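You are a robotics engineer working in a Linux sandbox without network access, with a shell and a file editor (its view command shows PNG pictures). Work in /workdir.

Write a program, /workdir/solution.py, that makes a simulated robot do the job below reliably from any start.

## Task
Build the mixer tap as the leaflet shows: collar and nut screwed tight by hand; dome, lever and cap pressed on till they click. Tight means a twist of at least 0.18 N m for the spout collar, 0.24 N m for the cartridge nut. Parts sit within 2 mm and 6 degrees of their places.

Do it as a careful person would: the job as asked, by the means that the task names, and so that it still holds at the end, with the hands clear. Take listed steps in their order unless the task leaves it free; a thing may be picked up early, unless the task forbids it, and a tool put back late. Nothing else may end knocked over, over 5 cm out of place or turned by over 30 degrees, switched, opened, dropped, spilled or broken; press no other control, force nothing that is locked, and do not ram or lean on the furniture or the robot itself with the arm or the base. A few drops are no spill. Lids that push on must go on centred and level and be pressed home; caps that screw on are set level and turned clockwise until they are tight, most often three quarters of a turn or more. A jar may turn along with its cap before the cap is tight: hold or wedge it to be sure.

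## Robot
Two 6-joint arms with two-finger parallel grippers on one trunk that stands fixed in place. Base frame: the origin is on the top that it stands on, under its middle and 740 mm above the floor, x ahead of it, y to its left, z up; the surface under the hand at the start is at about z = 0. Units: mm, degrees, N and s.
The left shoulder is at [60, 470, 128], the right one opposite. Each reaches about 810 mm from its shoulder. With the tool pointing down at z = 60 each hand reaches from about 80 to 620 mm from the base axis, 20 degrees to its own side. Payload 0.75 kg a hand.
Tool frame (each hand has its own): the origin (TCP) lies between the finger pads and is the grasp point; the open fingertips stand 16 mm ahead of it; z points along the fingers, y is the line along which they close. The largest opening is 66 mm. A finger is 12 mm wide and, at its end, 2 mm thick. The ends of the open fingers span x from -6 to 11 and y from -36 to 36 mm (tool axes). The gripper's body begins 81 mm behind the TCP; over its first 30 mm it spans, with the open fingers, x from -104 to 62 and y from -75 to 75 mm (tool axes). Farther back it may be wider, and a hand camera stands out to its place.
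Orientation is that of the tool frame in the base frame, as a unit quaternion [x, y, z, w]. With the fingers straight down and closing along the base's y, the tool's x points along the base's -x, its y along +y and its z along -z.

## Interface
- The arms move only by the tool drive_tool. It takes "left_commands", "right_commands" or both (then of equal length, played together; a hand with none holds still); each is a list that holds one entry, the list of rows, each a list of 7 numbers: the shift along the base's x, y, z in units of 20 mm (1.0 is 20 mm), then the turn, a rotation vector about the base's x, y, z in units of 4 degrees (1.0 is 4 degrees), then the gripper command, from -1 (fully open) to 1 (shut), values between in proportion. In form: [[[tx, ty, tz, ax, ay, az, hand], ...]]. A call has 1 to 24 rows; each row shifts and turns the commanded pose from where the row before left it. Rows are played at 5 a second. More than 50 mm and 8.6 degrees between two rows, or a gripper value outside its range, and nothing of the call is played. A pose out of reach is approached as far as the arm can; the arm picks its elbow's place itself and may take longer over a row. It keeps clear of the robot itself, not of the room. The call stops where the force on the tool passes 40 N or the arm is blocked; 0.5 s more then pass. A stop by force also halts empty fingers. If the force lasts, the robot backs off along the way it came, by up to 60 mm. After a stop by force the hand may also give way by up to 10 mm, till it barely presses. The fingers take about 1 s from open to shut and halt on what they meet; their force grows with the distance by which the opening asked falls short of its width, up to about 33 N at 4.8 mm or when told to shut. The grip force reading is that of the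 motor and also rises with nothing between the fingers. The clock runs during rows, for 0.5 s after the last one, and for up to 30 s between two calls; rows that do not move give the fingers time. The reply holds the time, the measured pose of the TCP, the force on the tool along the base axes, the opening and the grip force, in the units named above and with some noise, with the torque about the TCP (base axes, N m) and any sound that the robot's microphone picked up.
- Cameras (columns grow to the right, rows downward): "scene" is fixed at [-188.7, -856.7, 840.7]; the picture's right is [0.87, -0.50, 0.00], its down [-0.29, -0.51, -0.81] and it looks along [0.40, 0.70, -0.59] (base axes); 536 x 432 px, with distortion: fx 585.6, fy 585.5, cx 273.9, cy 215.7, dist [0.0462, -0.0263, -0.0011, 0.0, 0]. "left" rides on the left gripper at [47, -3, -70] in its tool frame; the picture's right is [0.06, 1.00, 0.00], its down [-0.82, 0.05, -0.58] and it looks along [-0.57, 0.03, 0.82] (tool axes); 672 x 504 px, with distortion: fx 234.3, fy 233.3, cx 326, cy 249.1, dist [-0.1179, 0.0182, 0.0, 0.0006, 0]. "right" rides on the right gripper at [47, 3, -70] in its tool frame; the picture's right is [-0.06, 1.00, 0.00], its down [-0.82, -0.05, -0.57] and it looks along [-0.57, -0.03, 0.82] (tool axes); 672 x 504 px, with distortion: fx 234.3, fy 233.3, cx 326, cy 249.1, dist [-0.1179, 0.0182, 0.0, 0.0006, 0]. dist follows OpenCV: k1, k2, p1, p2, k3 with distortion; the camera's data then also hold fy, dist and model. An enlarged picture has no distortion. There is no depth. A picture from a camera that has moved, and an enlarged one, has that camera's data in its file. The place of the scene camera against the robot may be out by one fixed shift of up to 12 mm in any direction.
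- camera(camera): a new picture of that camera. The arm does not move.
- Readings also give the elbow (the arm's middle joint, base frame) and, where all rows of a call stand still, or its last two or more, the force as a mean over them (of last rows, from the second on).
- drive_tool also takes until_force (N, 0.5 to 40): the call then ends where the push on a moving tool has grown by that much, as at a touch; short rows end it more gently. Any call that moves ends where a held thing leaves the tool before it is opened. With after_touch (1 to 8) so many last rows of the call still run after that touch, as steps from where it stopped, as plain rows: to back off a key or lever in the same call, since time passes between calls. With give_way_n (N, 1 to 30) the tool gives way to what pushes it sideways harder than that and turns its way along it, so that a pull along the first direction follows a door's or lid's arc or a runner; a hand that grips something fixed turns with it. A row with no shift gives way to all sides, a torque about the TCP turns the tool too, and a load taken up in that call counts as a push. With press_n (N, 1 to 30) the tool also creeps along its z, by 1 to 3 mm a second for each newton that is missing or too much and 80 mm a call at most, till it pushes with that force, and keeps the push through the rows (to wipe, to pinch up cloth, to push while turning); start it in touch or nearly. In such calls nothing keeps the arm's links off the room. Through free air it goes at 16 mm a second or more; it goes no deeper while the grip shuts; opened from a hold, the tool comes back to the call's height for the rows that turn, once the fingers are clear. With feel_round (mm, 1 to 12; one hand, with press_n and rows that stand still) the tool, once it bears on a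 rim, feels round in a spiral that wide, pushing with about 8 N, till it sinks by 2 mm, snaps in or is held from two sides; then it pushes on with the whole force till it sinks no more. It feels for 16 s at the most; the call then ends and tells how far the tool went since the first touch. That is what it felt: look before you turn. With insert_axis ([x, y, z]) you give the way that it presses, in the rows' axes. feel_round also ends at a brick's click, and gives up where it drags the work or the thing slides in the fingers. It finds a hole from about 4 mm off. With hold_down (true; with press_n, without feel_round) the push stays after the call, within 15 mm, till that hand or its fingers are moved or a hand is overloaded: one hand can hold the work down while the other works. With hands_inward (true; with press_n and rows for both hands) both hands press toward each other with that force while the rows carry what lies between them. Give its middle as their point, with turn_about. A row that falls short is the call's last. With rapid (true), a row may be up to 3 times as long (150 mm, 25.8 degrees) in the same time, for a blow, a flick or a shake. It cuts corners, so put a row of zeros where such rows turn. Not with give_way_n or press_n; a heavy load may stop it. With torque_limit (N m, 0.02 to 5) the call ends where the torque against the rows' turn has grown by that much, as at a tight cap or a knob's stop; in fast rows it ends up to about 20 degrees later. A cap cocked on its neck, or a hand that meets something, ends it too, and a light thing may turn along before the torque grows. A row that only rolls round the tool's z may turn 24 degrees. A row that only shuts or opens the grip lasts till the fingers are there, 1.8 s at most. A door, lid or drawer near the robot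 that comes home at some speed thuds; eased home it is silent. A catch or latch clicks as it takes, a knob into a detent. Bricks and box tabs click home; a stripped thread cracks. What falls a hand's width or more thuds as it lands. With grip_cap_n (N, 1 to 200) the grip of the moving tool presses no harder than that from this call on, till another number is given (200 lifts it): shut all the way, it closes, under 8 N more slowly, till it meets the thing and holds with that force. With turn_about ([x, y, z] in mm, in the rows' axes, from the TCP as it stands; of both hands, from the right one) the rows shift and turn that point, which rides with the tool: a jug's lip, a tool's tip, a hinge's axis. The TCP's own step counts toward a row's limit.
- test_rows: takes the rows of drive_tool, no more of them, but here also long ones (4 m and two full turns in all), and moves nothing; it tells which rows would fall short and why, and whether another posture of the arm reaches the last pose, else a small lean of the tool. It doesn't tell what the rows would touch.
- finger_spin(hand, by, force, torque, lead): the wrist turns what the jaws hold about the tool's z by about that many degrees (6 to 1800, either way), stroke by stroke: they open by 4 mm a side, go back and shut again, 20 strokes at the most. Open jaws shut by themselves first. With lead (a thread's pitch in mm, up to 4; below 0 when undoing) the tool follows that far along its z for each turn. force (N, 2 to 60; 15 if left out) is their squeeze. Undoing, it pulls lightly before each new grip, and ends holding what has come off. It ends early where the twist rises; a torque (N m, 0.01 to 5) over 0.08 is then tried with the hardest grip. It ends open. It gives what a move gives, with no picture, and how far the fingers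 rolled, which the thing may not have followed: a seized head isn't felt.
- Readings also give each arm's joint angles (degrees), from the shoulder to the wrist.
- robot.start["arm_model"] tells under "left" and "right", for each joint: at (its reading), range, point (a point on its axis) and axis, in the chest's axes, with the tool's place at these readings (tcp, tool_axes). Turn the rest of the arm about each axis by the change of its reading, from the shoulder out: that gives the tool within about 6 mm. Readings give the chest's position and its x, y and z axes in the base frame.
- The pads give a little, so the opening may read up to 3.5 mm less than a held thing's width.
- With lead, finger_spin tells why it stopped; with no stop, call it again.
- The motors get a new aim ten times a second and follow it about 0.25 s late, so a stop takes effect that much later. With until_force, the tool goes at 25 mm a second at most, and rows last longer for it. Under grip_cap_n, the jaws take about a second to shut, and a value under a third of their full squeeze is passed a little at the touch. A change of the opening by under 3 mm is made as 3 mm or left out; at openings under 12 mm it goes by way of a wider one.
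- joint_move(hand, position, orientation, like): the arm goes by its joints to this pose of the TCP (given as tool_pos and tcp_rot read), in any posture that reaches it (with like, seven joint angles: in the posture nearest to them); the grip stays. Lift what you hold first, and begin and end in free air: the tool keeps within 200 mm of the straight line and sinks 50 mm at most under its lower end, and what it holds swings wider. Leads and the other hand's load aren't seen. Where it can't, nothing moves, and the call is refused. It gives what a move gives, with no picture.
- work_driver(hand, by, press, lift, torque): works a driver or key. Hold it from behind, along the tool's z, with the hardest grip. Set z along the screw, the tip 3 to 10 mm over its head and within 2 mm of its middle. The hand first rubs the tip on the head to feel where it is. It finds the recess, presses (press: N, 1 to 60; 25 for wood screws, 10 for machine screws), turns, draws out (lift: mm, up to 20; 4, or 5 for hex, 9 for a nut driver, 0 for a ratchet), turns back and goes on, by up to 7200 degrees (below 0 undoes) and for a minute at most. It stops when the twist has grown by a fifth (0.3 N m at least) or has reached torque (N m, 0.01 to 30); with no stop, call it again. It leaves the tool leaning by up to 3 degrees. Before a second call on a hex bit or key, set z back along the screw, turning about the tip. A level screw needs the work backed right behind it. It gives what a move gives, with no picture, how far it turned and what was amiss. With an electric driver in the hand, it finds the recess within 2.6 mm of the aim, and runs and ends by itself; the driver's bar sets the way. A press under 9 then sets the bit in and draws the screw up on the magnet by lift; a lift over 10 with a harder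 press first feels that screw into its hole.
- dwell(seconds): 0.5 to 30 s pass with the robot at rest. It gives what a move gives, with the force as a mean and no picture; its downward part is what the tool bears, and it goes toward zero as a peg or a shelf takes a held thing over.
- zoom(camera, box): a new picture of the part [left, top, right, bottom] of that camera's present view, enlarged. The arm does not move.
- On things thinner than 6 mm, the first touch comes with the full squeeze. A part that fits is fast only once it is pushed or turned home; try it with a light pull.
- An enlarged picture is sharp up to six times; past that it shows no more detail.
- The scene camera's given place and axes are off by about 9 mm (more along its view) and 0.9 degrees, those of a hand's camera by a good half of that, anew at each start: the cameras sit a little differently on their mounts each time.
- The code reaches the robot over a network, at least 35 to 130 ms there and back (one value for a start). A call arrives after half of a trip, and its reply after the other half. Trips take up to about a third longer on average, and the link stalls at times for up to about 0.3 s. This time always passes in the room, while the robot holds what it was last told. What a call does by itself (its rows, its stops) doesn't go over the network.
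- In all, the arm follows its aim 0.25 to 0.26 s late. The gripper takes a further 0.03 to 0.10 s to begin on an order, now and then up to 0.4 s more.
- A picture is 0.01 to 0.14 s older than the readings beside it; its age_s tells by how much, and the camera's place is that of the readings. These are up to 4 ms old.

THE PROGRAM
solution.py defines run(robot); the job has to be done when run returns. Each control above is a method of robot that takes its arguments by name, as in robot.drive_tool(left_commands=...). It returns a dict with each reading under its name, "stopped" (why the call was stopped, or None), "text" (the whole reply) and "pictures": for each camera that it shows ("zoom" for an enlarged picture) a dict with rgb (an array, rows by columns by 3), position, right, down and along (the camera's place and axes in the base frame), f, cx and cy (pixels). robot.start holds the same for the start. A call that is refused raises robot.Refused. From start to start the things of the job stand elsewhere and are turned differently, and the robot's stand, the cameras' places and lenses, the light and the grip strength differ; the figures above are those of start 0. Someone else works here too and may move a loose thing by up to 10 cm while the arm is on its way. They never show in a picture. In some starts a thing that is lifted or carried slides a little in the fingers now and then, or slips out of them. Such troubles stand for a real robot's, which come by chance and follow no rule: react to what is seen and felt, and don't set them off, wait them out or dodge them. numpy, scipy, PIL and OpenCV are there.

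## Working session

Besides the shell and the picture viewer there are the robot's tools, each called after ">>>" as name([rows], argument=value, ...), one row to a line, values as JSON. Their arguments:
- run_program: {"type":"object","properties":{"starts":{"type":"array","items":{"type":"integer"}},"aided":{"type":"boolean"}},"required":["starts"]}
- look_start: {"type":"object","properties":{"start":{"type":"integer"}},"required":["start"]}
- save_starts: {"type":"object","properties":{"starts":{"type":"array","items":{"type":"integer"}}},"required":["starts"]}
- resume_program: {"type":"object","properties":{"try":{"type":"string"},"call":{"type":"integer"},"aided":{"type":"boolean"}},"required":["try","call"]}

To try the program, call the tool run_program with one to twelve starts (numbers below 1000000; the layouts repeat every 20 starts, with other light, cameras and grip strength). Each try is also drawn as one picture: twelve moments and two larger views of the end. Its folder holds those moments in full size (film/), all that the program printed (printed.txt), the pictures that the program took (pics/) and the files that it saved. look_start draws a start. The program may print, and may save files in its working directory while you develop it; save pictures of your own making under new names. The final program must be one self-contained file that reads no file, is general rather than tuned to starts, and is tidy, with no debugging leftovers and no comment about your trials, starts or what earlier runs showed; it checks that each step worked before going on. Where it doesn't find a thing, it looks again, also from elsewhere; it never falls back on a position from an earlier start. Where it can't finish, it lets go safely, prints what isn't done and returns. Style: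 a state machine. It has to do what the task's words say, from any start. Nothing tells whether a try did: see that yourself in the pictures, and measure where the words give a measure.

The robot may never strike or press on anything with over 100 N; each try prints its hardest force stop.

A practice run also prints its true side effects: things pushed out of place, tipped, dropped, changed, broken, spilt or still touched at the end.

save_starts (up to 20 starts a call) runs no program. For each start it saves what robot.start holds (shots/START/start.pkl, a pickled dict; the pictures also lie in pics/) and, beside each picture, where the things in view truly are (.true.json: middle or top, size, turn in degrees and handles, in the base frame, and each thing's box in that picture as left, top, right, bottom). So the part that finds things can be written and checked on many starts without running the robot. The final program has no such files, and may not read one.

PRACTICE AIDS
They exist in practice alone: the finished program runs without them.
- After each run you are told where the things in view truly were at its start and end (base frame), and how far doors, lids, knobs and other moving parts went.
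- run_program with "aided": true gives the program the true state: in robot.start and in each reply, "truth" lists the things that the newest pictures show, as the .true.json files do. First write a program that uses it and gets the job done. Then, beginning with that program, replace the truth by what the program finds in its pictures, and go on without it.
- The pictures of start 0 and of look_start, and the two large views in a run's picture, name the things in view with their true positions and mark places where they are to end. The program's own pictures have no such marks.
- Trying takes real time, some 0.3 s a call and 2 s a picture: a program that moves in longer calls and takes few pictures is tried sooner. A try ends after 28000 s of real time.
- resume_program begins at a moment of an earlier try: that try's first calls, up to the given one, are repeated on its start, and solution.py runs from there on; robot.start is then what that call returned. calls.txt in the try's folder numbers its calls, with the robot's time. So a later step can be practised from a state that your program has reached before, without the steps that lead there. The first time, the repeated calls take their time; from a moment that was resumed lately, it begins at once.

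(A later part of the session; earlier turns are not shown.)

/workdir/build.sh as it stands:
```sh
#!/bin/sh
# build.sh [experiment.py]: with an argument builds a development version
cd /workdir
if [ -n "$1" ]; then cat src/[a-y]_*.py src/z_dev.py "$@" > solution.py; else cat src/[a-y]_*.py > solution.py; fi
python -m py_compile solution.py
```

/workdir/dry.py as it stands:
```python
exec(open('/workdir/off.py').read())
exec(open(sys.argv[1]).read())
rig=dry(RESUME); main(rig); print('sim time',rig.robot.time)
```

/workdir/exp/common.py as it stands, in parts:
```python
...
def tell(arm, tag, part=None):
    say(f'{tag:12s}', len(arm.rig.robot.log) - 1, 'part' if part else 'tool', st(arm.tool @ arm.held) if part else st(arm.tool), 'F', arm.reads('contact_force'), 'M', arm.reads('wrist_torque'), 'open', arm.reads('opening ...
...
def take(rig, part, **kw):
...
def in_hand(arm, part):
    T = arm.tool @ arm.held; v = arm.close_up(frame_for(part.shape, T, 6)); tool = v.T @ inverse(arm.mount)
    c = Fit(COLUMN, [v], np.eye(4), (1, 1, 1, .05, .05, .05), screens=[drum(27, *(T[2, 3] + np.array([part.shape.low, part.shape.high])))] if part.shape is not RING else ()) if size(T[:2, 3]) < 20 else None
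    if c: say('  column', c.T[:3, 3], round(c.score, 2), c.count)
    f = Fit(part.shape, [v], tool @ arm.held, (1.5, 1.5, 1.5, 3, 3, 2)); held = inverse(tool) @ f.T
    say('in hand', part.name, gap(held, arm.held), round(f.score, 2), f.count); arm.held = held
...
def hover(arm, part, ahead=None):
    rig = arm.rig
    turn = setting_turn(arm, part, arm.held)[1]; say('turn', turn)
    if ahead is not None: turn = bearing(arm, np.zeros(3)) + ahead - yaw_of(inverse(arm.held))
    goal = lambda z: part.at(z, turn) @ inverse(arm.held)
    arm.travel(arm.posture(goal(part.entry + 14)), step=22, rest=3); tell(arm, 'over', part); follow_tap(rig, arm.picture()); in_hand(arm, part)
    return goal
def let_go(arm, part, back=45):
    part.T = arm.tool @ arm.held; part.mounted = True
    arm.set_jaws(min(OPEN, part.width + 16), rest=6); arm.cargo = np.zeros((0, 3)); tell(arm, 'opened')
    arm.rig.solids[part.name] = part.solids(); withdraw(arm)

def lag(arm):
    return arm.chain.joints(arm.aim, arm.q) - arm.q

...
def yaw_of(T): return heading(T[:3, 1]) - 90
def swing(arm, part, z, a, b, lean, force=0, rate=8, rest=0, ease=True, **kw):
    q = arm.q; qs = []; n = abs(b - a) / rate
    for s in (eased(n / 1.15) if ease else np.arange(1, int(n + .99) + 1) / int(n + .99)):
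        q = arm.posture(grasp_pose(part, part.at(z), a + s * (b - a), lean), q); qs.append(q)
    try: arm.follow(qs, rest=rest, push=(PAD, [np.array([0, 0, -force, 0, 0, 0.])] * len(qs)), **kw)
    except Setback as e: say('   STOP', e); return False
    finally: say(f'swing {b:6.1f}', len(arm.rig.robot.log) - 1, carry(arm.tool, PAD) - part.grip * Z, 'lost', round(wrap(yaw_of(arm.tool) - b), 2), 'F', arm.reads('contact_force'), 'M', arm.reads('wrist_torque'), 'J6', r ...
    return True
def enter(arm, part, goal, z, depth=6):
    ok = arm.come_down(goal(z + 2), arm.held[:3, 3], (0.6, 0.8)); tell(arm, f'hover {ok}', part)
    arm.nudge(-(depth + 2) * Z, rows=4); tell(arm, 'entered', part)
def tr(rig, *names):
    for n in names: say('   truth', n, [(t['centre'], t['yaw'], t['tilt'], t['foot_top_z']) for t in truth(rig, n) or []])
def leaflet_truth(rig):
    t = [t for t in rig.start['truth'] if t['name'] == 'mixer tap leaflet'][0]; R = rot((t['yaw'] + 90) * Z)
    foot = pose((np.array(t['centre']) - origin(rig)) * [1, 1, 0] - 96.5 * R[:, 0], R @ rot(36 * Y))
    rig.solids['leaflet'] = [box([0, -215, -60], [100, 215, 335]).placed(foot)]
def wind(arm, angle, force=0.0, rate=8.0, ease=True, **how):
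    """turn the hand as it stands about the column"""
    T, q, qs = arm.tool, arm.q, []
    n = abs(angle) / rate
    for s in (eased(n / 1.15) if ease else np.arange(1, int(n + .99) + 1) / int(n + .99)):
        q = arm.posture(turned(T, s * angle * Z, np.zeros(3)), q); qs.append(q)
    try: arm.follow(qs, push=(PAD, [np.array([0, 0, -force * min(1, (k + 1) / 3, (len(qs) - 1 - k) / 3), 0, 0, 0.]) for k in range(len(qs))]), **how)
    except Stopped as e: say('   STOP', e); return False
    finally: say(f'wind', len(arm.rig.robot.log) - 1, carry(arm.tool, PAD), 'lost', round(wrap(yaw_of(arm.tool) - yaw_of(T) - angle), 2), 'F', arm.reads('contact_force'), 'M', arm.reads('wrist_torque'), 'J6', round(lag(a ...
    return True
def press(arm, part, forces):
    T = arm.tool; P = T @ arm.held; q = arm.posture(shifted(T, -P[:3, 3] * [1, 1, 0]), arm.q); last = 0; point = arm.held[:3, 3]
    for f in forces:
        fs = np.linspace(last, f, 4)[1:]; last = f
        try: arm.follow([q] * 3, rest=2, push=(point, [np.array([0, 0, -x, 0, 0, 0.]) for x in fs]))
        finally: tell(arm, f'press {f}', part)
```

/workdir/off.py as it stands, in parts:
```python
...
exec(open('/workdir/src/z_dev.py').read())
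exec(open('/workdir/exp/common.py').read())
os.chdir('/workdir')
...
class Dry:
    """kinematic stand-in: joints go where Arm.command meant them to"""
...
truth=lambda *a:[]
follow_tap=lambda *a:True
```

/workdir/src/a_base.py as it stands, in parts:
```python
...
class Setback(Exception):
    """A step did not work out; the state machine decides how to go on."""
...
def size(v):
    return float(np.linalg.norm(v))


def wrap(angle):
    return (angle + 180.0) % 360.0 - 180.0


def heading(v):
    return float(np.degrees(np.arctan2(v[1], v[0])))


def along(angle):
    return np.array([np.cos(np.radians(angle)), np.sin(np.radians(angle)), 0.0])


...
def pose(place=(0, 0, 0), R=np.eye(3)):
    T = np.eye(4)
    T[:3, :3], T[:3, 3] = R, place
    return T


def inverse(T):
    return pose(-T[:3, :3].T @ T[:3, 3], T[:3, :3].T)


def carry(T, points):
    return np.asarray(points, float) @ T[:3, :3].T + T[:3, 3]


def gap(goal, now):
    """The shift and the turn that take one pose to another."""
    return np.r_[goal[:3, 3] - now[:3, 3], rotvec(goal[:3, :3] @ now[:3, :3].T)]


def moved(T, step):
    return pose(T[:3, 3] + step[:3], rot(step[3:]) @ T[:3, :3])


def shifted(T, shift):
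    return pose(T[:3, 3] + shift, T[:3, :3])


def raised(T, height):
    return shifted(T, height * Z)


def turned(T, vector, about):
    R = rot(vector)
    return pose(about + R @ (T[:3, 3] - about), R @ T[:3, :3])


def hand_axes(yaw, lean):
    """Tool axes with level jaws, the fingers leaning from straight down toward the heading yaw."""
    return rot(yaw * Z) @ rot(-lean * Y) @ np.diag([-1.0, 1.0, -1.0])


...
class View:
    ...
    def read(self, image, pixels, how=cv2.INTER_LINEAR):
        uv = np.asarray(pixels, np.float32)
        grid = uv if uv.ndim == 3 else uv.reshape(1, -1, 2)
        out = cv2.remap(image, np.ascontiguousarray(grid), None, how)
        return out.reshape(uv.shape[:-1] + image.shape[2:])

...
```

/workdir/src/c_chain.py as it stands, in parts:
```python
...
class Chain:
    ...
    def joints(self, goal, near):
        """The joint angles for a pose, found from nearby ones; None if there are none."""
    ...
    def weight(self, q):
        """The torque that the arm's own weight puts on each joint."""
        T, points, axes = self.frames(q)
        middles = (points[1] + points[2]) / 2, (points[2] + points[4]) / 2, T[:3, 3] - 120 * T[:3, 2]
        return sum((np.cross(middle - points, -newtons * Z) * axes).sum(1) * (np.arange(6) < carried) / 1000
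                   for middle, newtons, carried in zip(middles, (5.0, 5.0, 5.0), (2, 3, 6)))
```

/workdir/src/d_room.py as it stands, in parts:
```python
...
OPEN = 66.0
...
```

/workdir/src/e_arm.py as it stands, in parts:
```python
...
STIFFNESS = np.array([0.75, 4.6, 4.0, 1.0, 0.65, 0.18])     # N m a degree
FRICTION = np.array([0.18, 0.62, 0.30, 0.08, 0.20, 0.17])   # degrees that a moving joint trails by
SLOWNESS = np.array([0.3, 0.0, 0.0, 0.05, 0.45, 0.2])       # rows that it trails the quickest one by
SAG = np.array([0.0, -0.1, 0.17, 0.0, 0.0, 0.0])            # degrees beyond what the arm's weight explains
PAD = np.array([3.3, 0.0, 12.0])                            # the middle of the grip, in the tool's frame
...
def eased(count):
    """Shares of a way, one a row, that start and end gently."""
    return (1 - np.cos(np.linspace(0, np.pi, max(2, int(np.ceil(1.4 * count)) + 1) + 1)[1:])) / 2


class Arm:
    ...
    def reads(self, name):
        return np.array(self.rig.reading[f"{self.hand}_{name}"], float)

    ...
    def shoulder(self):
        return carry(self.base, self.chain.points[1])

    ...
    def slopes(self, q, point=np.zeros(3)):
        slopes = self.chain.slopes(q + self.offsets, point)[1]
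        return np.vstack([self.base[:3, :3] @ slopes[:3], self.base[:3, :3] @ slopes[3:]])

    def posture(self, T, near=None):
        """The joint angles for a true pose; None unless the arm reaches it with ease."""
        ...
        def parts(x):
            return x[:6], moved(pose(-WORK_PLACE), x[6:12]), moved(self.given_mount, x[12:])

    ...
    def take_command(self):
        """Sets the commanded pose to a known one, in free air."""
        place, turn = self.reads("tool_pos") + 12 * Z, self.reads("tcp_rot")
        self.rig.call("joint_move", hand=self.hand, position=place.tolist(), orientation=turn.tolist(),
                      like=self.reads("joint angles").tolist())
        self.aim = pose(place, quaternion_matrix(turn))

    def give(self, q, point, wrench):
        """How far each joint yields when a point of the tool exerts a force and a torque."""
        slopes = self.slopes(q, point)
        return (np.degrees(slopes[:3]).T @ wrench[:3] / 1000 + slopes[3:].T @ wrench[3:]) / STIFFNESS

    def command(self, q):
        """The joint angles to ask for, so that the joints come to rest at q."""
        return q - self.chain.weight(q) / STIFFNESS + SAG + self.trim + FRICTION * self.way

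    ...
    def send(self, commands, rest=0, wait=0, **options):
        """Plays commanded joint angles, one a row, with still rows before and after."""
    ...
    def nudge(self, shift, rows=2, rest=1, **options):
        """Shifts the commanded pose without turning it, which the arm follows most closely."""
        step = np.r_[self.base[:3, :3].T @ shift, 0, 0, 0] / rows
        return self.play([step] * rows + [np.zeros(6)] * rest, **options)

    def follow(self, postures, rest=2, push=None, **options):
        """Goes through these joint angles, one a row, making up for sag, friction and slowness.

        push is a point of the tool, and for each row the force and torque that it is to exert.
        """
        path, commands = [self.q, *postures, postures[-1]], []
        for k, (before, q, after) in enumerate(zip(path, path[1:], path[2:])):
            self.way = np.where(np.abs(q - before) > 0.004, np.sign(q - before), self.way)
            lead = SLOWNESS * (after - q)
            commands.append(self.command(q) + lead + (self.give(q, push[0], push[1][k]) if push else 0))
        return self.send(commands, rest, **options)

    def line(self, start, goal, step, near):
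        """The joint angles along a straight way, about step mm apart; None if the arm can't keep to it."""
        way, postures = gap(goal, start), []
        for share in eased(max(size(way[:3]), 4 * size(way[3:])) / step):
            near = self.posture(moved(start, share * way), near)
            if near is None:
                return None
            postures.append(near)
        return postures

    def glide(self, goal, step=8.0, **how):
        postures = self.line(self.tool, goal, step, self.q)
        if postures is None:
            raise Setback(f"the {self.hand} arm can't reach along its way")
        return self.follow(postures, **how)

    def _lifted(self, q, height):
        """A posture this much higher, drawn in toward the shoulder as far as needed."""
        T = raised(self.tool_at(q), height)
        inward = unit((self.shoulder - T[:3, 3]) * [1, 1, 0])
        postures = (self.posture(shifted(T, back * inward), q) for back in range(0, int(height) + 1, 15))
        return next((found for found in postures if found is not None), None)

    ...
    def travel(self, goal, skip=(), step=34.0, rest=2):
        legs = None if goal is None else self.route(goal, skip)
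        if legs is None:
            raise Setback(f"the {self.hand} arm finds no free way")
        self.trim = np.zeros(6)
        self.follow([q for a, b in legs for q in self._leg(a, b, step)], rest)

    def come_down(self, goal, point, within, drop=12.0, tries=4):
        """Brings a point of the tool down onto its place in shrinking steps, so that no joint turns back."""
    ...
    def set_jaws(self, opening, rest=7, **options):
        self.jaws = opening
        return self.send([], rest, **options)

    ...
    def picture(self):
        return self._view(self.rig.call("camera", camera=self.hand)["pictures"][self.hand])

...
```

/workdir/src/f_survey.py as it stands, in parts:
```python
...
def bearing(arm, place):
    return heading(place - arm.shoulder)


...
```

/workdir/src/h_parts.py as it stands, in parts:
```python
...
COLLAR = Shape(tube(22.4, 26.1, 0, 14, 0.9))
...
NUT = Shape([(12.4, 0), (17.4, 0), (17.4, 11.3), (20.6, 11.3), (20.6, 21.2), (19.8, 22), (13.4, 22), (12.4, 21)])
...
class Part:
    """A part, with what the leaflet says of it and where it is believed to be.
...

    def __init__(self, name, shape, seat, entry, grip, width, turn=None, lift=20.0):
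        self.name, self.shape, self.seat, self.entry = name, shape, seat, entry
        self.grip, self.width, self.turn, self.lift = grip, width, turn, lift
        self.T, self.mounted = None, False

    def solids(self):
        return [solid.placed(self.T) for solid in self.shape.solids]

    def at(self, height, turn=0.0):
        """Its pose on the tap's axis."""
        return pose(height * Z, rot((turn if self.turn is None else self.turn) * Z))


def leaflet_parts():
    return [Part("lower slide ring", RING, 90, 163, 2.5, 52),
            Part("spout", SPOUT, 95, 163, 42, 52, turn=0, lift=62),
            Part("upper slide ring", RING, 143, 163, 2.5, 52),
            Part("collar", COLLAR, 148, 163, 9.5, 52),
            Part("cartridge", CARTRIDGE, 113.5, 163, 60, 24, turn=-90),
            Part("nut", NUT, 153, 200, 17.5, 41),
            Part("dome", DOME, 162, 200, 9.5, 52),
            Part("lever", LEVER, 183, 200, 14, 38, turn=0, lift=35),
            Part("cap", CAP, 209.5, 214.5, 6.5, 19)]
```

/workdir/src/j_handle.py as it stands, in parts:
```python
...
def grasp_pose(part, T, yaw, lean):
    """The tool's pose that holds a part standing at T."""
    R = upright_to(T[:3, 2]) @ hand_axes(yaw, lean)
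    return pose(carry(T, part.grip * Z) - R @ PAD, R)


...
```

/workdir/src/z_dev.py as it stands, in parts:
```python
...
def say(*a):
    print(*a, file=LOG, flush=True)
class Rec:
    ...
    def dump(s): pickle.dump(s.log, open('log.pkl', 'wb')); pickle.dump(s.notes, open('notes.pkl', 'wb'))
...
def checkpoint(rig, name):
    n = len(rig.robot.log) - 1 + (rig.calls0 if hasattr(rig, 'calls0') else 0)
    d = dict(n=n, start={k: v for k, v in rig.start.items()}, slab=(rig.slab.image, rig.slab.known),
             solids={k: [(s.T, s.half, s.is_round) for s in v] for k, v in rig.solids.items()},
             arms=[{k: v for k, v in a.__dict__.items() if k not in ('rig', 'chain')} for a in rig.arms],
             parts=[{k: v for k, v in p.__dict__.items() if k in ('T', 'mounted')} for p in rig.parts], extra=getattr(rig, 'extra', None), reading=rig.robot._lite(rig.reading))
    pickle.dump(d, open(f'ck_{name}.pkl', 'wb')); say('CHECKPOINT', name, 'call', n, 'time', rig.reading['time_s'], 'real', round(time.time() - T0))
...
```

```bash
cd /workdir
python - <<'E'
s=open('src/e_arm.py').read()
s=s.replace('''SLOWNESS = np.array([0.3, 0.0, 0.0, 0.05, 0.45, 0.2])       # rows that it trails the quickest one by
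''','')
a=s.index('    def follow(self'); b=s.index('    def line(self')
s=s[:a]+'''    def follow(self, postures, rest=2, pushes=None, point=PAD, **options):
        """Goes through these joint angles, one a row, making up for sag and friction.

        pushes holds, for each row, the force with which a point of the tool is to press down.
        """
        before, commands = self.q, []
        for k, q in enumerate(postures):
            self.way, before = np.where(np.abs(q - before) > 0.004, np.sign(q - before), self.way), q
            commands.append(self.command(q) + (0 if pushes is None else self.give(q, point, -pushes[k] * Z)))
        return self.send(commands, rest, **options)

    def postures(self, poses):
        """The joint angles for each of a run of poses that begins where the tool is."""
        found = [self.q]
        for T in poses:
            found.append(self.posture(T, found[-1]))
            if found[-1] is None:
                raise Setback(f"the {self.hand} arm can't reach along its way")
        return found[1:]

'''+s[b:]
a=s.index('    def line(self'); b=s.index('    def _lifted')
s=s[:a]+'''    def glide(self, goal, step=8.0, **how):
        """Goes straight to a pose, by about step mm a row."""
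        start = self.tool
        way = gap(goal, start)
        shares = eased(max(size(way[:3]), 4 * size(way[3:])) / step)
        return self.follow(self.postures(moved(start, share * way) for share in shares), **how)

'''+s[b:]
a=s.index('    def give(self'); b=s.index('    def command(self')
s=s[:a]+'''    def give(self, q, point, force):
        """How far each joint yields when a point of the tool exerts a force."""
        return np.degrees(self.slopes(q, point)[:3]).T @ force / 1000 / STIFFNESS

'''+s[b:]
open('src/e_arm.py','w').write(s)
s=open('src/h_parts.py').read()
s=s.replace('Part("nut", NUT, 153, 200, 17.5, 41)','Part("nut", NUT, 153, 200, 19, 41)')
open('src/h_parts.py','w').write(s)
s=open('exp/common.py').read()
a=s.index('def swing'); b=s.index('def leaflet_truth')
s=s[:a]+s[b:]
a=s.index('def wind'); 
s=s[:a]+'''def press(arm, part, forces):
    T = arm.tool; P = T @ arm.held; q = arm.posture(shifted(T, -P[:3, 3] * [1, 1, 0]), arm.q); last = 0; point = arm.held[:3, 3]
    for f in forces:
        fs = np.linspace(last, f, 4)[1:]; last = f
        try: arm.follow([q] * 3, 2, fs, point)
        finally: tell(arm, f'press {f}', part)
'''
open('exp/common.py','w').write(s)
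E
cat > src/l_screw.py <<'E'


# ---------------------------------------------------------------- turning a part on the tap

STROKE_LEAN = 22.0
PITCH = 1.5
THREAD_LENGTH = 4.2


def hand_yaw(T):
    return wrap(heading(T[:3, 1]) - 90)


class Winder:
    """Turns a part that sits on the tap about the tap's axis, stroke by stroke."""

    def __init__(self, arm, part, height):
        self.arm, self.part, self.height = arm, part, height
        self.ahead = bearing(arm, np.zeros(3))
        self.half = next((half for half in range(58, 10, -4)
                          if all(arm.posture(raised(self.hold(side * half), 5)) is not None for side in (-1, 1))), 10)
        self.bias = np.zeros(3)

    def hold(self, swing):
        """The tool's pose on the part, swung aside from the line from the shoulder."""
        return grasp_pose(self.part, self.part.at(self.height), self.ahead + swing, STROKE_LEAN)

    @property
    def swing(self):
        return wrap(hand_yaw(self.arm.tool) - self.ahead)

    def reach(self):
        """Brings the open hand down round the part."""
        self.arm.jaws = min(OPEN, self.part.width + 15)
        self.arm.travel(self.arm.posture(raised(self.hold(0), 22)), rest=0)
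        self.arm.glide(self.hold(0), 6, rest=0)

    def regrip(self, swing):
        """Opens, swings round and closes squarely, since a grip off the middle drags the tap along."""
        arm, start = self.arm, self.swing
        arm.jaws, arm.trim = min(OPEN, self.part.width + 15), np.zeros(6)
        swings = start + (swing - start) * eased(abs(swing - start) / 9.2)
        arm.follow(arm.postures(shifted(self.hold(angle), self.bias) for angle in swings), rest=1, wait=1)
        self.bias += 0.7 * (carry(self.hold(swing), PAD) - carry(arm.tool, PAD))
        follow_tap(arm.rig, arm.picture())
        for _ in range(3):
            miss = carry(self.hold(swing), PAD) - carry(arm.tool, PAD)
            say('   regrip', len(arm.rig.robot.log) - 1, round(swing), miss, 'bias', self.bias, 'home', arm.rig.solids['board'][0].T[:2, 3])
            if size(miss[:2]) < 1.5 and abs(miss[2]) < 2.0:
                break
            arm.nudge(miss)
        arm.set_jaws(0, rest=2)
        say('   closed', carry(arm.tool, PAD), arm.reads('contact_force'), arm.reads('opening'))
        if abs(arm.reads("opening") - self.part.width + 1.5) > 3:
            raise Setback(f"the {self.part.name} is not between the fingers")

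    def turn(self, angle, **options):
        """Turns the hand as it stands; tells whether it got all the way."""
        arm, start = self.arm, self.arm.tool
        try:
            arm.follow(arm.postures(turned(start, share * angle * Z, np.zeros(3))
                                    for share in eased(abs(angle) / 9.2)), rest=0, **options)
        except Stopped:
            return False
        finally:
            say('   turned', round(wrap(hand_yaw(arm.tool) - hand_yaw(start)), 1), carry(arm.tool, PAD), 'F', arm.reads('contact_force'), 'M', arm.reads('wrist_torque'))
        return True

    def is_tight(self):
        """Turns on by small steps while bearing down on the tap, and feels whether the twist builds up."""
        if self.swing < 40 - self.half:
            self.regrip(20.0)
        arm, start, twists = self.arm, self.arm.tool, []
        for step in range(1, 14):
            arm.follow(arm.postures([turned(start, -3 * step * Z, np.zeros(3))]), 1, [min(8, 2 * step)])
            twists.append(float(arm.reads("wrist_torque")[2]))
            say('   tighten', step, round(wrap(hand_yaw(arm.tool) - hand_yaw(start)), 1), 'F', arm.reads('contact_force'), 'M', arm.reads('wrist_torque'), 'J6', round(lag(arm)[5], 2))
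            if step > 1 and min(twists[-2:]) > self.part.twist + 0.16 or step > 5 and max(twists[-3:]) < 0.16:
                break
        arm.follow([arm.q], rest=1)
        return min(twists[-2:]) > self.part.twist + 0.12

    def screw(self):
        """Runs the part down its thread till it is tight."""
        for _ in range(int(2.2 * 360 * THREAD_LENGTH / PITCH / (2 * self.half))):
            self.regrip(self.half)
            if not self.turn(-2 * self.half, torque_limit=0.28) and self.is_tight():
                return
            self.height = max(self.part.seat, self.height - (self.half - self.swing) / 360 * PITCH)
        raise Setback(f"the {self.part.name} does not get tight")
E
python - <<'E'
s=open('/workdir/src/h_parts.py').read()
s=s.replace("turn=None, lift=20.0):","turn=None, lift=20.0, twist=None):").replace("self.grip, self.width, self.turn, self.lift = grip, width, turn, lift","self.grip, self.width, self.turn, self.lift, self.twist = grip, width, turn, lift, twist")
s=s.replace('Part("collar", COLLAR, 148, 163, 9.5, 52)','Part("collar", COLLAR, 148.5, 163, 9.5, 52, twist=0.18)').replace('153, 200, 19, 41)','153, 200, 19, 41, twist=0.24)')
open('/workdir/src/h_parts.py','w').write(s)
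E
cat > exp/e9.py <<'E'
RESUME='/workdir/runs/021_start0/ck_nut_on.pkl'
def main(rig):
    arm = rig.arms[1]; part = rig.parts[5]
    w = Winder(arm, part, 157); say('half', w.half)
    try: w.screw()
    except Setback as e: say(e)
    arm.held = inverse(arm.tool) @ part.at(153); let_go(arm, part); follow_tap(rig, arm.picture()); tr(rig, 'cartridge nut', 'tap body', 'tap spout'); checkpoint(rig, 'nut_done')
    part = rig.parts[6]; arm = take(rig, part, arms=[arm]); goal = hover(arm, part); checkpoint(rig, 'dome_over')
    arm.glide(goal(188), 5, rest=0); enter(arm, part, goal, 175)
    for z in (165, 160): arm.glide(goal(z), 3); tell(arm, f'down {z}', part)
    in_hand(arm, part); tr(rig, 'dome cover'); checkpoint(rig, 'dome_on')
    press(arm, part, (5, 10, 15, 20, 25, 30, 0)); in_hand(arm, part); tr(rig, 'dome cover', 'tap body'); checkpoint(rig, 'dome_pressed')
E
cat >> off.py <<'E'
_set=Dry.set
def _set2(s,arm,q):
    _set(s,arm,q)
Dry.width=40
_dt=Dry.drive_tool
def _dt2(s,**kw):
    r=_dt(s,**kw)
    for arm in s.rig.arms:
        p=min((p for p in s.rig.parts if p.T is not None),key=lambda p:size(carry(p.T,p.grip*Z)-carry(arm.tool,PAD)))
        if arm.jaws==0: r[arm.hand+'_opening']=Dry.width
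    return r
Dry.drive_tool=_dt2
E
python dry.py exp/e9.py 2>&1 | grep -v regrip | tail -32 && ./build.sh exp/common.py exp/e9.py
```

```text
   closed [  0.     0.   172.62] [2.9 2.6 4.2] 40.0
   turned -116.0 [ -0.    -0.   172.62] F [2.9 2.6 4.2] M [-0.09  0.3   0.06]
   closed [  0.     0.   172.13] [2.9 2.6 4.2] 40.0
   turned -116.0 [ -0.    -0.   172.13] F [2.9 2.6 4.2] M [-0.09  0.3   0.06]
   closed [  0.   0. 172.] [2.9 2.6 4.2] 40.0
   turned -116.0 [ -0.  -0. 172.] F [2.9 2.6 4.2] M [-0.09  0.3   0.06]
   closed [  0.   0. 172.] [2.9 2.6 4.2] 40.0
   turned -116.0 [ -0.  -0. 172.] F [2.9 2.6 4.2] M [-0.09  0.3   0.06]
   closed [  0.   0. 172.] [2.9 2.6 4.2] 40.0
   turned -116.0 [ -0.  -0. 172.] F [2.9 2.6 4.2] M [-0.09  0.3   0.06]
   closed [  0.   0. 172.] [2.9 2.6 4.2] 40.0
   turned -116.0 [ -0.  -0. 172.] F [2.9 2.6 4.2] M [-0.09  0.3   0.06]
   closed [ -0.   0. 172.] [2.9 2.6 4.2] 40.0
   turned -116.0 [ -0.  -0. 172.] F [2.9 2.6 4.2] M [-0.09  0.3   0.06]
   closed [ -0.  -0. 172.] [2.9 2.6 4.2] 40.0
   turned -116.0 [ -0.  -0. 172.] F [2.9 2.6 4.2] M [-0.09  0.3   0.06]
   closed [ -0.  -0. 172.] [2.9 2.6 4.2] 40.0
   turned -116.0 [ -0.  -0. 172.] F [2.9 2.6 4.2] M [-0.09  0.3   0.06]
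   closed [ -0.  -0. 172.] [2.9 2.6 4.2] 40.0
   turned -116.0 [ -0.  -0. 172.] F [2.9 2.6 4.2] M [-0.09  0.3   0.06]
   closed [ -0.  -0. 172.] [2.9 2.6 4.2] 40.0
   turned -116.0 [ -0.  -0. 172.] F [2.9 2.6 4.2] M [-0.09  0.3   0.06]
   closed [ -0.  -0. 172.] [2.9 2.6 4.2] 40.0
   turned -116.0 [ -0.  -0. 172.] F [2.9 2.6 4.2] M [-0.09  0.3   0.06]
the nut does not get tight
opened       95 tool [ -1.43   0.08 184.36   4.5  157.94  -0.87] F [2.9 2.6 4.2] M [-0.09  0.3   0.06] open 57.0 33.0
Traceback (most recent call last):
  File "/workdir/dry.py", line 3, in <module>
    rig=dry(RESUME); main(rig); print('sim time',rig.robot.time)
                     ~~~~^^^^^
  File "<string>", line 7, in main
NameError: name 'tr' is not defined. Did you mean: 'str'?
```

```bash
cd /workdir && cat >> exp/common.py <<'E'
def enter(arm, part, goal, z, depth=6):
    ok = arm.come_down(goal(z + 2), arm.held[:3, 3], (0.6, 0.8)); tell(arm, f'hover {ok}', part)
    arm.nudge(-(depth + 2) * Z, rows=4); tell(arm, 'entered', part)
def tr(rig, *names):
    for n in names: say('   truth', n, [(t['centre'], t['yaw'], t['tilt'], t['foot_top_z']) for t in truth(rig, n) or []])
E
python dry.py exp/e9.py 2>&1 | grep -v regrip | tail -12 && ./build.sh exp/common.py exp/e9.py
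```

```text
press 5      119 part [ -2.3   -3.15 150.     0.08   2.05 113.67] F [2.9 2.6 4.2] M [-0.09  0.3   0.06] open 40.0 33.0
press 10     120 part [ -4.72  -6.45 140.17   0.15   4.1  113.64] F [2.9 2.6 4.2] M [-0.09  0.3   0.06] open 40.0 33.0
press 15     121 part [ -7.24  -9.92 130.52   0.23   6.15 113.6 ] F [2.9 2.6 4.2] M [-0.09  0.3   0.06] open 40.0 33.0
press 20     122 part [ -9.88 -13.54 121.05   0.3    8.2  113.54] F [2.9 2.6 4.2] M [-0.09  0.3   0.06] open 40.0 33.0
press 25     123 part [-12.61 -17.31 111.76   0.38  10.24 113.45] F [2.9 2.6 4.2] M [-0.09  0.3   0.06] open 40.0 33.0
press 30     124 part [-15.45 -21.22 102.66   0.45  12.29 113.35] F [2.9 2.6 4.2] M [-0.09  0.3   0.06] open 40.0 33.0
press 0      125 part [ -0.    -0.   160.     0.     0.   113.67] F [2.9 2.6 4.2] M [-0.09  0.3   0.06] open 40.0 33.0
  column [0. 0. 0.] 0.6 100
in hand dome [ 0. -0. -0.  0. -0. -0.] 0.6 100
   truth dome cover []
   truth tap body []
sim time 318.1000000000006
```

>>> resume_program(try="021_start0", call=271, aided=true)

```text
start 0: the program ran to its end; ended at 912 s after 118 calls; force stops 0; side effects: mixer collar is still touched; mixer shroud is still touched; picture: runs/024_start0/film.png
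truly, at the start (base frame, mm): slide ring middle [470.0, 255.0, 27.0], turned 180.0 degrees; tap spout middle [416.0, 155.0, 52.0], turned -90.0 degrees; slide ring middle [380.0, 255.0, 27.0], turned 180.0 degrees; tap cartridge middle [479.0, -133.0, 54.0], turned 5.0 degrees; spout collar middle [261.0, 224.0, 19.0], turned 115.0 degrees; cartridge nut middle [420.0, -175.0, 23.0], turned -90.0 degrees; dome cover middle [488.0, -208.0, 22.0], turned -101.0 degrees; tap lever middle [447.0, -275.0, 32.0], turned -90.0 degrees; lever cap middle [330.0, -265.0, 26.0], turned -90.0 degrees; tap body middle [370.0, -15.0, 87.0], turned -90.0 degrees; tap parts board middle [370.0, -15.0, 31.0], turned -90.0 degrees; mixer tap leaflet middle [672.0, -90.0, 133.0], turned -93.0 degrees
truly, at the end (base frame, mm): slide ring middle [362.0, -14.0, 146.0], turned 44.0 degrees; tap spout middle [288.0, -12.0, 136.0], turned -91.0 degrees; slide ring middle [363.0, -13.0, 93.0], turned 66.0 degrees; tap cartridge middle [363.0, -14.0, 158.0], turned -89.0 degrees; spout collar middle [363.0, -14.0, 156.0], turned 16.0 degrees; cartridge nut middle [363.0, -14.0, 164.0], turned 9.0 degrees; dome cover middle [363.0, -14.0, 173.0], turned -46.0 degrees; tap lever middle [447.0, -276.0, 31.0], turned -90.0 degrees; lever cap middle [330.0, -265.0, 26.0], turned -90.0 degrees; tap body middle [363.0, -14.0, 88.0], turned -89.0 degrees; tap parts board middle [370.0, -15.0, 31.0], turned -90.0 degrees; mixer tap leaflet middle [672.0, -90.0, 133.0], turned -93.0 degrees
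```

```bash
cd /workdir && cut -c1-200 runs/024_start0/log.txt
```

```text
half 58
   tap moved [ 0.17 -0.41] -0.07 tilt [0.1  0.01] dz -0.11
   regrip 2 58 [ 1.58  1.82 -1.84] bias [ 1.22  0.99 -1.29] home [ 4.26 -6.82]
   regrip 3 58 [-0.26  0.38 -0.36] bias [ 1.22  0.99 -1.29] home [ 4.26 -6.82]
   closed [ -0.05   0.38 176.64] [-2.8 -1.9  0.7] 39.7
   turned -115.3 [  0.4   -0.39 176.03] F [ 0.4 -1.9  0.2] M [ 0.01 -0.09  0.08]
   tap moved [-0.11  0.05] 0.1 tilt [ 0.1  -0.01] dz 0.05
   regrip 9 58 [ 1.15 -0.05 -0.54] bias [ 1.95  0.99 -1.66] home [ 4.17 -6.76]
   closed [ -0.62   0.35 175.94] [-4.8 -3.6  0.3] 39.7
   turned -116.1 [  0.05  -0.53 175.43] F [-0.7 -4.6 -0.2] M [0.34 0.07 0.09]
   tap moved [0.17 0.3 ] 0.05 tilt [ 0.11 -0.02] dz 0.03
   regrip 15 58 [ 0.21  0.08 -0.74] bias [ 2.21  1.25 -2.18] home [ 4.34 -6.46]
   closed [ -0.25   0.17 175.2 ] [-4.6 -5.   0. ] 39.9
   turned -115.7 [ -0.22  -0.42 174.46] F [-2.1 -4.   0.2] M [ 0.18 -0.09  0.05]
   tap moved [0.28 0.45] 0.03 tilt [ 0.13 -0.02] dz 0.15
   regrip 21 58 [-0.5  -0.75  0.79] bias [ 2.06  1.05 -1.63] home [ 4.62 -6.  ]
   closed [  0.15   1.27 173.82] [2.1 0.7 5.5] 39.9
   turned -115.2 [  0.32  -0.13 173.45] F [ 0.5 -0.7 -0.2] M [-0.09 -0.06  0.1 ]
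   tap moved [-0.02  0.08] 0.06 tilt [ 0.13 -0.  ] dz -0.2
   regrip 27 58 [ 0.85 -1.41  0.94] bias [ 2.64  0.12 -0.97] home [ 4.61 -5.92]
   regrip 28 58 [-0.42 -0.38  0.94] bias [ 2.64  0.12 -0.97] home [ 4.61 -5.92]
   closed [ -0.17   0.53 173.2 ] [-0.9  0.5  0.6] 40.1
   turned -115.9 [ -0.24  -1.25 172.71] F [-1.9 -7.5  0.2] M [ 0.23 -0.08  0.05]
   tap moved [0.29 1.  ] 0.18 tilt [ 0.12 -0.02] dz -0.07
   regrip 34 58 [ 0.81 -0.72 -0.84] bias [ 3.41  0.31 -1.56] home [ 4.92 -4.9 ]
   closed [ -1.02   1.03 173.94] [ 0.8 -0.4  5.3] 40.1
   turned -116.3 [  0.28  -0.85 173.45] F [-2.2 -4.9  0.2] M [0.3  0.01 0.08]
   tap moved [0.68 0.49] 0.02 tilt [ 0.13 -0.01] dz 0.09
   regrip 40 58 [ 0.57 -0.81 -0.43] bias [ 4.29  0.08 -1.86] home [ 5.6  -4.41]
   closed [ -0.57   1.55 173.63] [-4.3 -3.8  1. ] 39.9
   turned -116.2 [  0.75  -0.78 173.53] F [ 0.6 -3.5  0.3] M [ 0.39 -0.14  0.05]
   tap moved [0.18 0.43] 0.04 tilt [ 0.1  -0.04] dz -0.02
   regrip 46 58 [-0.51 -0.16  0.2 ] bias [ 4.05  0.27 -1.73] home [ 5.78 -3.98]
   closed [  0.09  -0.21 172.56] [ 0.4 -0.2  8.6] 39.7
   turned -115.9 [ -1.4   -0.91 172.02] F [-3.3 -6.   0. ] M [ 0.23 -0.16  0.07]
   tap moved [0.75 0.7 ] 0.06 tilt [ 0.11 -0.02] dz -0.02
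   regrip 52 58 [-0.68 -1.63 -0.35] bias [ 4.09 -0.38 -1.97] home [ 6.53 -3.27]
   regrip 53 58 [-1.   -0.79  2.29] bias [ 4.09 -0.38 -1.97] home [ 6.53 -3.27]
   regrip 54 58 [-0.41  0.13  4.63] bias [ 4.09 -0.38 -1.97] home [ 6.53 -3.27]
   closed [ -0.3   -0.74 171.2 ] [-3.1 -3.2 -3.1] 39.7
   turned -116.1 [ -1.21  -1.21 170.54] F [-1.9 -4.9  0.2] M [ 0.21 -0.12  0.05]
   tap moved [0.45 0.98] 0.13 tilt [ 0.1  -0.03] dz 0.08
   regrip 61 58 [-0.84 -0.45  0.33] bias [ 3.82 -0.   -1.74] home [ 6.99 -2.27]
   closed [ -0.48   0.43 171.97] [-0.8 -1.4  5.3] 39.9
   turned -114.9 [ -2.69   0.06 171.71] F [-3.  -4.9 -0.2] M [0.23 0.01 0.22]
   tap moved [ 0.29 -0.27] 0.05 tilt [ 0.11 -0.03] dz -0.01
   regrip 67 58 [1.22 0.36 0.97] bias [ 4.88  0.06 -1.06] home [ 7.28 -2.54]
   closed [ -0.41  -0.   171.3 ] [-4.6 -3.6  0. ] 39.9
   # 69 drive_tool stopped in row 4 (right hand): the torque grew by the amount asked; the commanded pose is now the measured one
   turned -5.0 [ -0.04  -0.93 171.37] F [-2.  -1.8 -2.6] M [ 0.13 -0.34 -0.33]
   tighten 1 -0.2 F [4.7 4.1 0.4] M [-0.2   0.45  0.39] J6 3.02
   tighten 2 -2.1 F [6.2 5.  1.3] M [-0.18  0.33  0.55] J6 4.13
   tighten 3 -4.2 F [6.8 5.7 3.2] M [-0.16  0.24  0.69] J6 5.02
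opened       74 tool [  -0.3    -0.41  189.4  -129.82   98.34   22.47] F [-0.5  0.5 -1.6] M [ 0.08 -0.07 -0.04] open 56.9 0.0
   tap moved [0.4  0.58] 0.16 tilt [0.14 0.02] dz 0.01
   truth cartridge nut [([363.0, -14.0, 164.0], 8.0, 0, [153.0, 175.0])]
   truth tap body [([363.0, -14.0, 87.0], -90.0, 0, [12.0, 163.0])]
   truth tap spout [([288.0, -11.0, 136.0], -92.0, 1, [92.0, 180.0])]
CHECKPOINT nut_done call 347 time 837.4 real 1162
plan dome right 0.6627481089992528 20.000001324830443 3.7
examine dome [ 0.3   0.09 -0.93 -0.48  1.13 -0.01] 0.58 109
        miss [ -1.36   2.02 -13.33] side 2.48
        miss [-0.72  0.28 -5.04] side 0.63
        miss [ 0.52 -0.18 -1.71] side -0.42
        miss [ 0.81 -0.09  0.31] side -0.49
  miss [ 0.94 -0.28  0.32  0.98  0.53 -1.59] True
closed       86 part [ 125.07 -195.4    11.07   -0.48    1.13   -0.28] F [-1.3 -1.1  4.1] M [-0.09 -0.1  -0.01] open 50.4 32.6
lifted       87 part [ 125.91 -195.13   27.17   -0.72    1.34   -0.18] F [ 1.5  0.1 -3. ] M [ 0.02 -0.12  0.02] open 50.4 32.6
in hand dome [-0.42  0.68 -1.01 -0.49 -0.45  0.19] 0.5 103
turn 52.80983154441072
over         90 part [ -0.43   1.54 226.83  -0.49  -1.22  54.59] F [ 0.2 -1.2  1.9] M [-0.06  0.05 -0.03] open 50.4 32.4
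   tap moved [-0.47 -0.13] 0.01 tilt [ 0.12 -0.06] dz 0.07
  column [ 0.13 -0.58 -0.42] 0.27 49
in hand dome [ 0.04 -0.07 -0.12  0.18  0.01 -0.07] 0.46 103
CHECKPOINT dome_over call 363 time 874.8 real 1320
        miss [-1.5   1.13 -7.06] side 1.9
        miss [-0.99  1.57 -2.08] side 1.7
        miss [ 0.91 -0.34 -1.98] side -0.93
        miss [ 0.49 -0.93 -1.29] side -0.92
        miss [ 0.94 -0.45  0.99] side -1.03
        miss [-1.83  1.89 -1.43] side 2.58
        miss [ 0.37  0.14 -1.62] side -0.22
        miss [ 0.07 -0.3  -1.3 ] side -0.23
        miss [-0.08 -0.37 -0.21] side -0.14
hover True   106 part [  0.08   0.37 177.21  -0.45  -1.37  54.3 ] F [2.9 3.6 0.4] M [-0.13  0.11  0.  ] open 50.4 32.2
entered      107 part [ -0.37   0.01 168.95  -0.5   -1.27  54.36] F [2.4 4.3 0.8] M [-0.15  0.08 -0.04] open 50.4 32.9
down 165     108 part [ -0.07  -0.42 165.15   0.01  -0.12  52.79] F [-2.2 -2.4 -2.2] M [ 0.08 -0.09  0.  ] open 50.4 32.3
down 160     109 part [  0.59   0.67 164.5    0.43  -0.6   52.77] F [-0.3 -0.2 11.5] M [-0.29  0.1  -0.01] open 50.4 32.5
  column [ 1.09 -0.16 -0.32] 0.45 17
in hand dome [ 0.95  0.19  0.82 -0.56  3.84  0.14] 0.49 97
   truth dome cover [([363.0, -13.0, 174.0], -47.0, 1, [164.0, 185.0])]
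CHECKPOINT dome_on call 381 time 900.1 real 1446
press 5      111 part [ -0.32  -0.76 163.57  -1.05   3.17  52.82] F [3.1 4.5 6.6] M [-0.04  0.05  0.  ] open 50.4 32.4
press 10     112 part [ -0.64  -1.03 163.49  -1.12   3.31  52.82] F [ 1.5  1.4 11.3] M [ 0.07 -0.16  0.  ] open 50.4 32.3
   # 113 drive_tool heard: snap
press 15     113 part [ -0.38  -0.53 162.38  -1.06   3.29  52.74] F [ 6.5  8.5 18.7] M [-0.06  0.06  0.05] open 50.4 32.7
press 20     114 part [ -0.49  -0.73 162.21  -1.04   3.41  52.55] F [ 6.   9.7 22.5] M [ 0.26 -0.07  0.  ] open 50.4 32.7
press 25     115 part [ -2.13  -2.8  158.51  -1.1    4.61  51.86] F [ 5.1  7.1 23.5] M [ 0.26 -0.12 -0.16] open 50.2 32.3
press 30     116 part [ -2.75  -3.89 158.68  -1.13   4.65  51.85] F [11.4 16.6 24.2] M [ 0.21  0.15 -0.16] open 50.2 32.0
press 0      117 part [ -2.01  -2.36 159.03  -1.1    4.19  52.61] F [-0.4 -2.  -9.3] M [0.04 0.63 0.2 ] open 50.2 31.8
  column [ 0.68 -1.79 -0.  ] 0.42 19
in hand dome [-2.7   0.08 -0.49  0.38  5.51 -0.26] 0.45 88
   truth dome cover [([363.0, -14.0, 173.0], -46.0, 0, [163.0, 184.0])]
   truth tap body [([363.0, -14.0, 88.0], -89.0, 0, [12.0, 163.0])]
CHECKPOINT dome_pressed call 389 time 911.5 real 1557
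real 1557 cpu 18 {'drive_tool': 1513, 'n_drive_tool': 100, 'camera': 18, 'n_camera': 13, 'zoom': 9, 'n_zoom': 5}
```

```bash
cd /workdir
cat > exp/e10.py <<'E'
def main(rig):
    arm = rig.arms[1]; arm.take_command(); out = []
    for place, lean in (([-90, -190, 12], 25), ([-100, -330, 12], 10)):
        arm.jaws = 0; place = np.array(place, float); b = bearing(arm, place); R = hand_axes(b, lean)
        T = lambda h: pose(place + h * Z - R @ [3.5, 0, 17], R)
        q = arm.posture(T(70)); q0 = arm.q; arm.follow([q0 + s * (q - q0) for s in eased(10)], rest=2)
        for k in range(30):
            arm.nudge(-4 * Z, rest=1)
            say(carry(arm.tool, [3.5, 0, 17]), arm.reads('contact_force'))
            if arm.reads('contact_force')[2] > 7: break
        q = arm.q; u = along(b); w = along(b + 90)
        for F in (-10 * Z, -18 * Z, -25 * Z, -25 * Z + 6 * u, -25 * Z + 12 * u, -25 * Z + 6 * u, -25 * Z, -25 * Z + 5 * w, -25 * Z - 5 * w, -25 * Z, -15 * Z + 3 * u, -8 * Z):
            c0 = arm.chain.joints(arm.aim, q); c = arm.command(q) + arm.give(q, np.array([3.5, 0, 17]), F)
            try: arm.send([c0 + s * (c - c0) for s in (.33, .67, 1)], rest=3)
            except Stopped: say('stopped'); continue
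            qq = arm.q; S = arm.slopes(qq); W = np.r_[arm.reads('contact_force'), arm.reads('wrist_torque')]
            tau = -(np.degrees(S[:3]).T @ W[:3] / 1000 + S[3:].T @ W[3:]); d = arm.chain.joints(arm.aim, qq) - qq + arm.chain.weight(qq) / STIFFNESS - SAG
            out.append((tau, d)); say('F', np.array([F @ u, F @ w, F[2]]), 'read', np.array([W[:3] @ u, W[:3] @ w, W[2]]), 'tau', tau, 'd', d, 'moved', qq - q)
        arm.nudge(100 * Z, rows=5)
    pickle.dump(out, open('k.pkl', 'wb'))
E
./build.sh exp/common.py exp/e10.py
```

```text
(no output)
```

>>> run_program(starts=[0,21,42], aided=true)

```text
start 0: the program ran to its end; ended at 100 s after 68 calls; force stops 0; side effects: none; picture: runs/025_start0/film.png
truly, at the start (base frame, mm): slide ring middle [470.0, 255.0, 27.0], turned 180.0 degrees; tap spout middle [416.0, 155.0, 52.0], turned -90.0 degrees; slide ring middle [380.0, 255.0, 27.0], turned 180.0 degrees; tap cartridge middle [479.0, -133.0, 54.0], turned 5.0 degrees; spout collar middle [261.0, 224.0, 19.0], turned 115.0 degrees; cartridge nut middle [420.0, -175.0, 23.0], turned -90.0 degrees; dome cover middle [488.0, -208.0, 22.0], turned -101.0 degrees; tap lever middle [447.0, -275.0, 32.0], turned -90.0 degrees; lever cap middle [330.0, -265.0, 26.0], turned -90.0 degrees; tap body middle [370.0, -15.0, 87.0], turned -90.0 degrees; tap parts board middle [370.0, -15.0, 31.0], turned -90.0 degrees; mixer tap leaflet middle [672.0, -90.0, 133.0], turned -93.0 degrees
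truly, at the end (base frame, mm): slide ring middle [470.0, 255.0, 27.0], turned 180.0 degrees; tap spout middle [416.0, 155.0, 52.0], turned -90.0 degrees; slide ring middle [380.0, 255.0, 27.0], turned 180.0 degrees; tap cartridge middle [479.0, -133.0, 54.0], turned 5.0 degrees; spout collar middle [261.0, 224.0, 19.0], turned 115.0 degrees; cartridge nut middle [420.0, -175.0, 23.0], turned -90.0 degrees; dome cover middle [488.0, -208.0, 22.0], turned -101.0 degrees; tap lever middle [447.0, -275.0, 32.0], turned -90.0 degrees; lever cap middle [330.0, -265.0, 26.0], turned -90.0 degrees; tap body middle [370.0, -15.0, 87.0], turned -90.0 degrees; tap parts board middle [370.0, -15.0, 31.0], turned -90.0 degrees; orange t-shirt middle [672.0, -434.0, 44.0], its own corners (two of the hem, then the upper outer ends) [[680.0, -527.0, 3.0], [654.0, -423.0, 2.0], [801.0, -514.0, 12.0], [613.0, -502.0, 1.0]], the middle of its top edge [704.0, -323.0, 5.0], 12% lying open

start 21: the program ran to its end; ended at 102 s after 68 calls; force stops 0; side effects: none; picture: runs/025_start21/film.png
truly, at the start (base frame, mm): slide ring middle [470.0, 255.0, 27.0], turned 180.0 degrees; tap spout middle [416.0, 155.0, 52.0], turned -90.0 degrees; slide ring middle [380.0, 255.0, 27.0], turned 180.0 degrees; tap cartridge middle [495.0, -1.0, 54.0], turned -107.0 degrees; spout collar middle [275.0, 241.0, 19.0], turned 136.0 degrees; cartridge nut middle [513.0, -136.0, 23.0], turned -76.0 degrees; dome cover middle [520.0, -211.0, 22.0], turned 83.0 degrees; tap lever middle [447.0, -275.0, 32.0], turned -90.0 degrees; lever cap middle [330.0, -265.0, 26.0], turned -90.0 degrees; tap body middle [370.0, -15.0, 87.0], turned -90.0 degrees; tap parts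 board middle [370.0, -15.0, 31.0], turned -90.0 degrees; mixer tap leaflet middle [684.0, 42.0, 133.0], turned -86.0 degrees
truly, at the end (base frame, mm): slide ring middle [470.0, 255.0, 27.0], turned 180.0 degrees; tap spout middle [416.0, 155.0, 52.0], turned -90.0 degrees; slide ring middle [380.0, 255.0, 27.0], turned 180.0 degrees; tap cartridge middle [495.0, -1.0, 54.0], turned -107.0 degrees; spout collar middle [275.0, 241.0, 19.0], turned 136.0 degrees; cartridge nut middle [513.0, -136.0, 23.0], turned -76.0 degrees; dome cover middle [520.0, -211.0, 22.0], turned 83.0 degrees; tap lever middle [447.0, -275.0, 32.0], turned -90.0 degrees; lever cap middle [330.0, -265.0, 26.0], turned -90.0 degrees; tap body middle [370.0, -15.0, 87.0], turned -90.0 degrees; tap parts board middle [370.0, -15.0, 31.0], turned -90.0 degrees; mixer tap leaflet middle [684.0, 42.0, 133.0], turned -86.0 degrees; orange t-shirt middle [672.0, -434.0, 44.0], its own corners (two of the hem, then the upper outer ends) [[680.0, -527.0, 3.0], [654.0, -423.0, 2.0], [801.0, -514.0, 12.0], [613.0, -502.0, 1.0]], the middle of its top edge [704.0, -323.0, 5.0], 12% lying open

start 42: the program ran to its end; ended at 101 s after 67 calls; force stops 0; side effects: none; picture: runs/025_start42/film.png
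truly, at the start (base frame, mm): slide ring middle [470.0, 255.0, 27.0], turned 180.0 degrees; tap spout middle [416.0, 155.0, 52.0], turned -90.0 degrees; slide ring middle [380.0, 255.0, 27.0], turned 180.0 degrees; tap cartridge middle [521.0, 68.0, 54.0], turned 40.0 degrees; spout collar middle [205.0, 202.0, 17.0], turned -40.0 degrees; cartridge nut middle [420.0, -211.0, 23.0], turned 131.0 degrees; dome cover middle [528.0, -195.0, 22.0], turned -160.0 degrees; tap lever middle [447.0, -275.0, 32.0], turned -90.0 degrees; lever cap middle [330.0, -265.0, 26.0], turned -90.0 degrees; tap body middle [370.0, -15.0, 87.0], turned -90.0 degrees; tap parts board middle [370.0, -15.0, 31.0], turned -90.0 degrees; mixer tap leaflet middle [690.0, -10.0, 133.0], turned -88.0 degrees
truly, at the end (base frame, mm): slide ring middle [470.0, 255.0, 27.0], turned 180.0 degrees; tap spout middle [416.0, 155.0, 52.0], turned -90.0 degrees; slide ring middle [380.0, 255.0, 27.0], turned 180.0 degrees; tap cartridge middle [521.0, 68.0, 54.0], turned 40.0 degrees; spout collar middle [205.0, 202.0, 17.0], turned -40.0 degrees; cartridge nut middle [420.0, -211.0, 23.0], turned 131.0 degrees; dome cover middle [528.0, -195.0, 22.0], turned -160.0 degrees; tap lever middle [447.0, -275.0, 32.0], turned -90.0 degrees; lever cap middle [330.0, -265.0, 26.0], turned -90.0 degrees; tap body middle [370.0, -15.0, 87.0], turned -90.0 degrees; tap parts board middle [370.0, -15.0, 31.0], turned -90.0 degrees; orange t-shirt middle [672.0, -434.0, 44.0], its own corners (two of the hem, then the upper outer ends) [[680.0, -527.0, 3.0], [654.0, -423.0, 2.0], [801.0, -514.0, 12.0], [613.0, -502.0, 1.0]], the middle of its top edge [704.0, -323.0, 5.0], 12% lying open; mixer tap leaflet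 middle [690.0, -10.0, 133.0], turned -88.0 degrees
```

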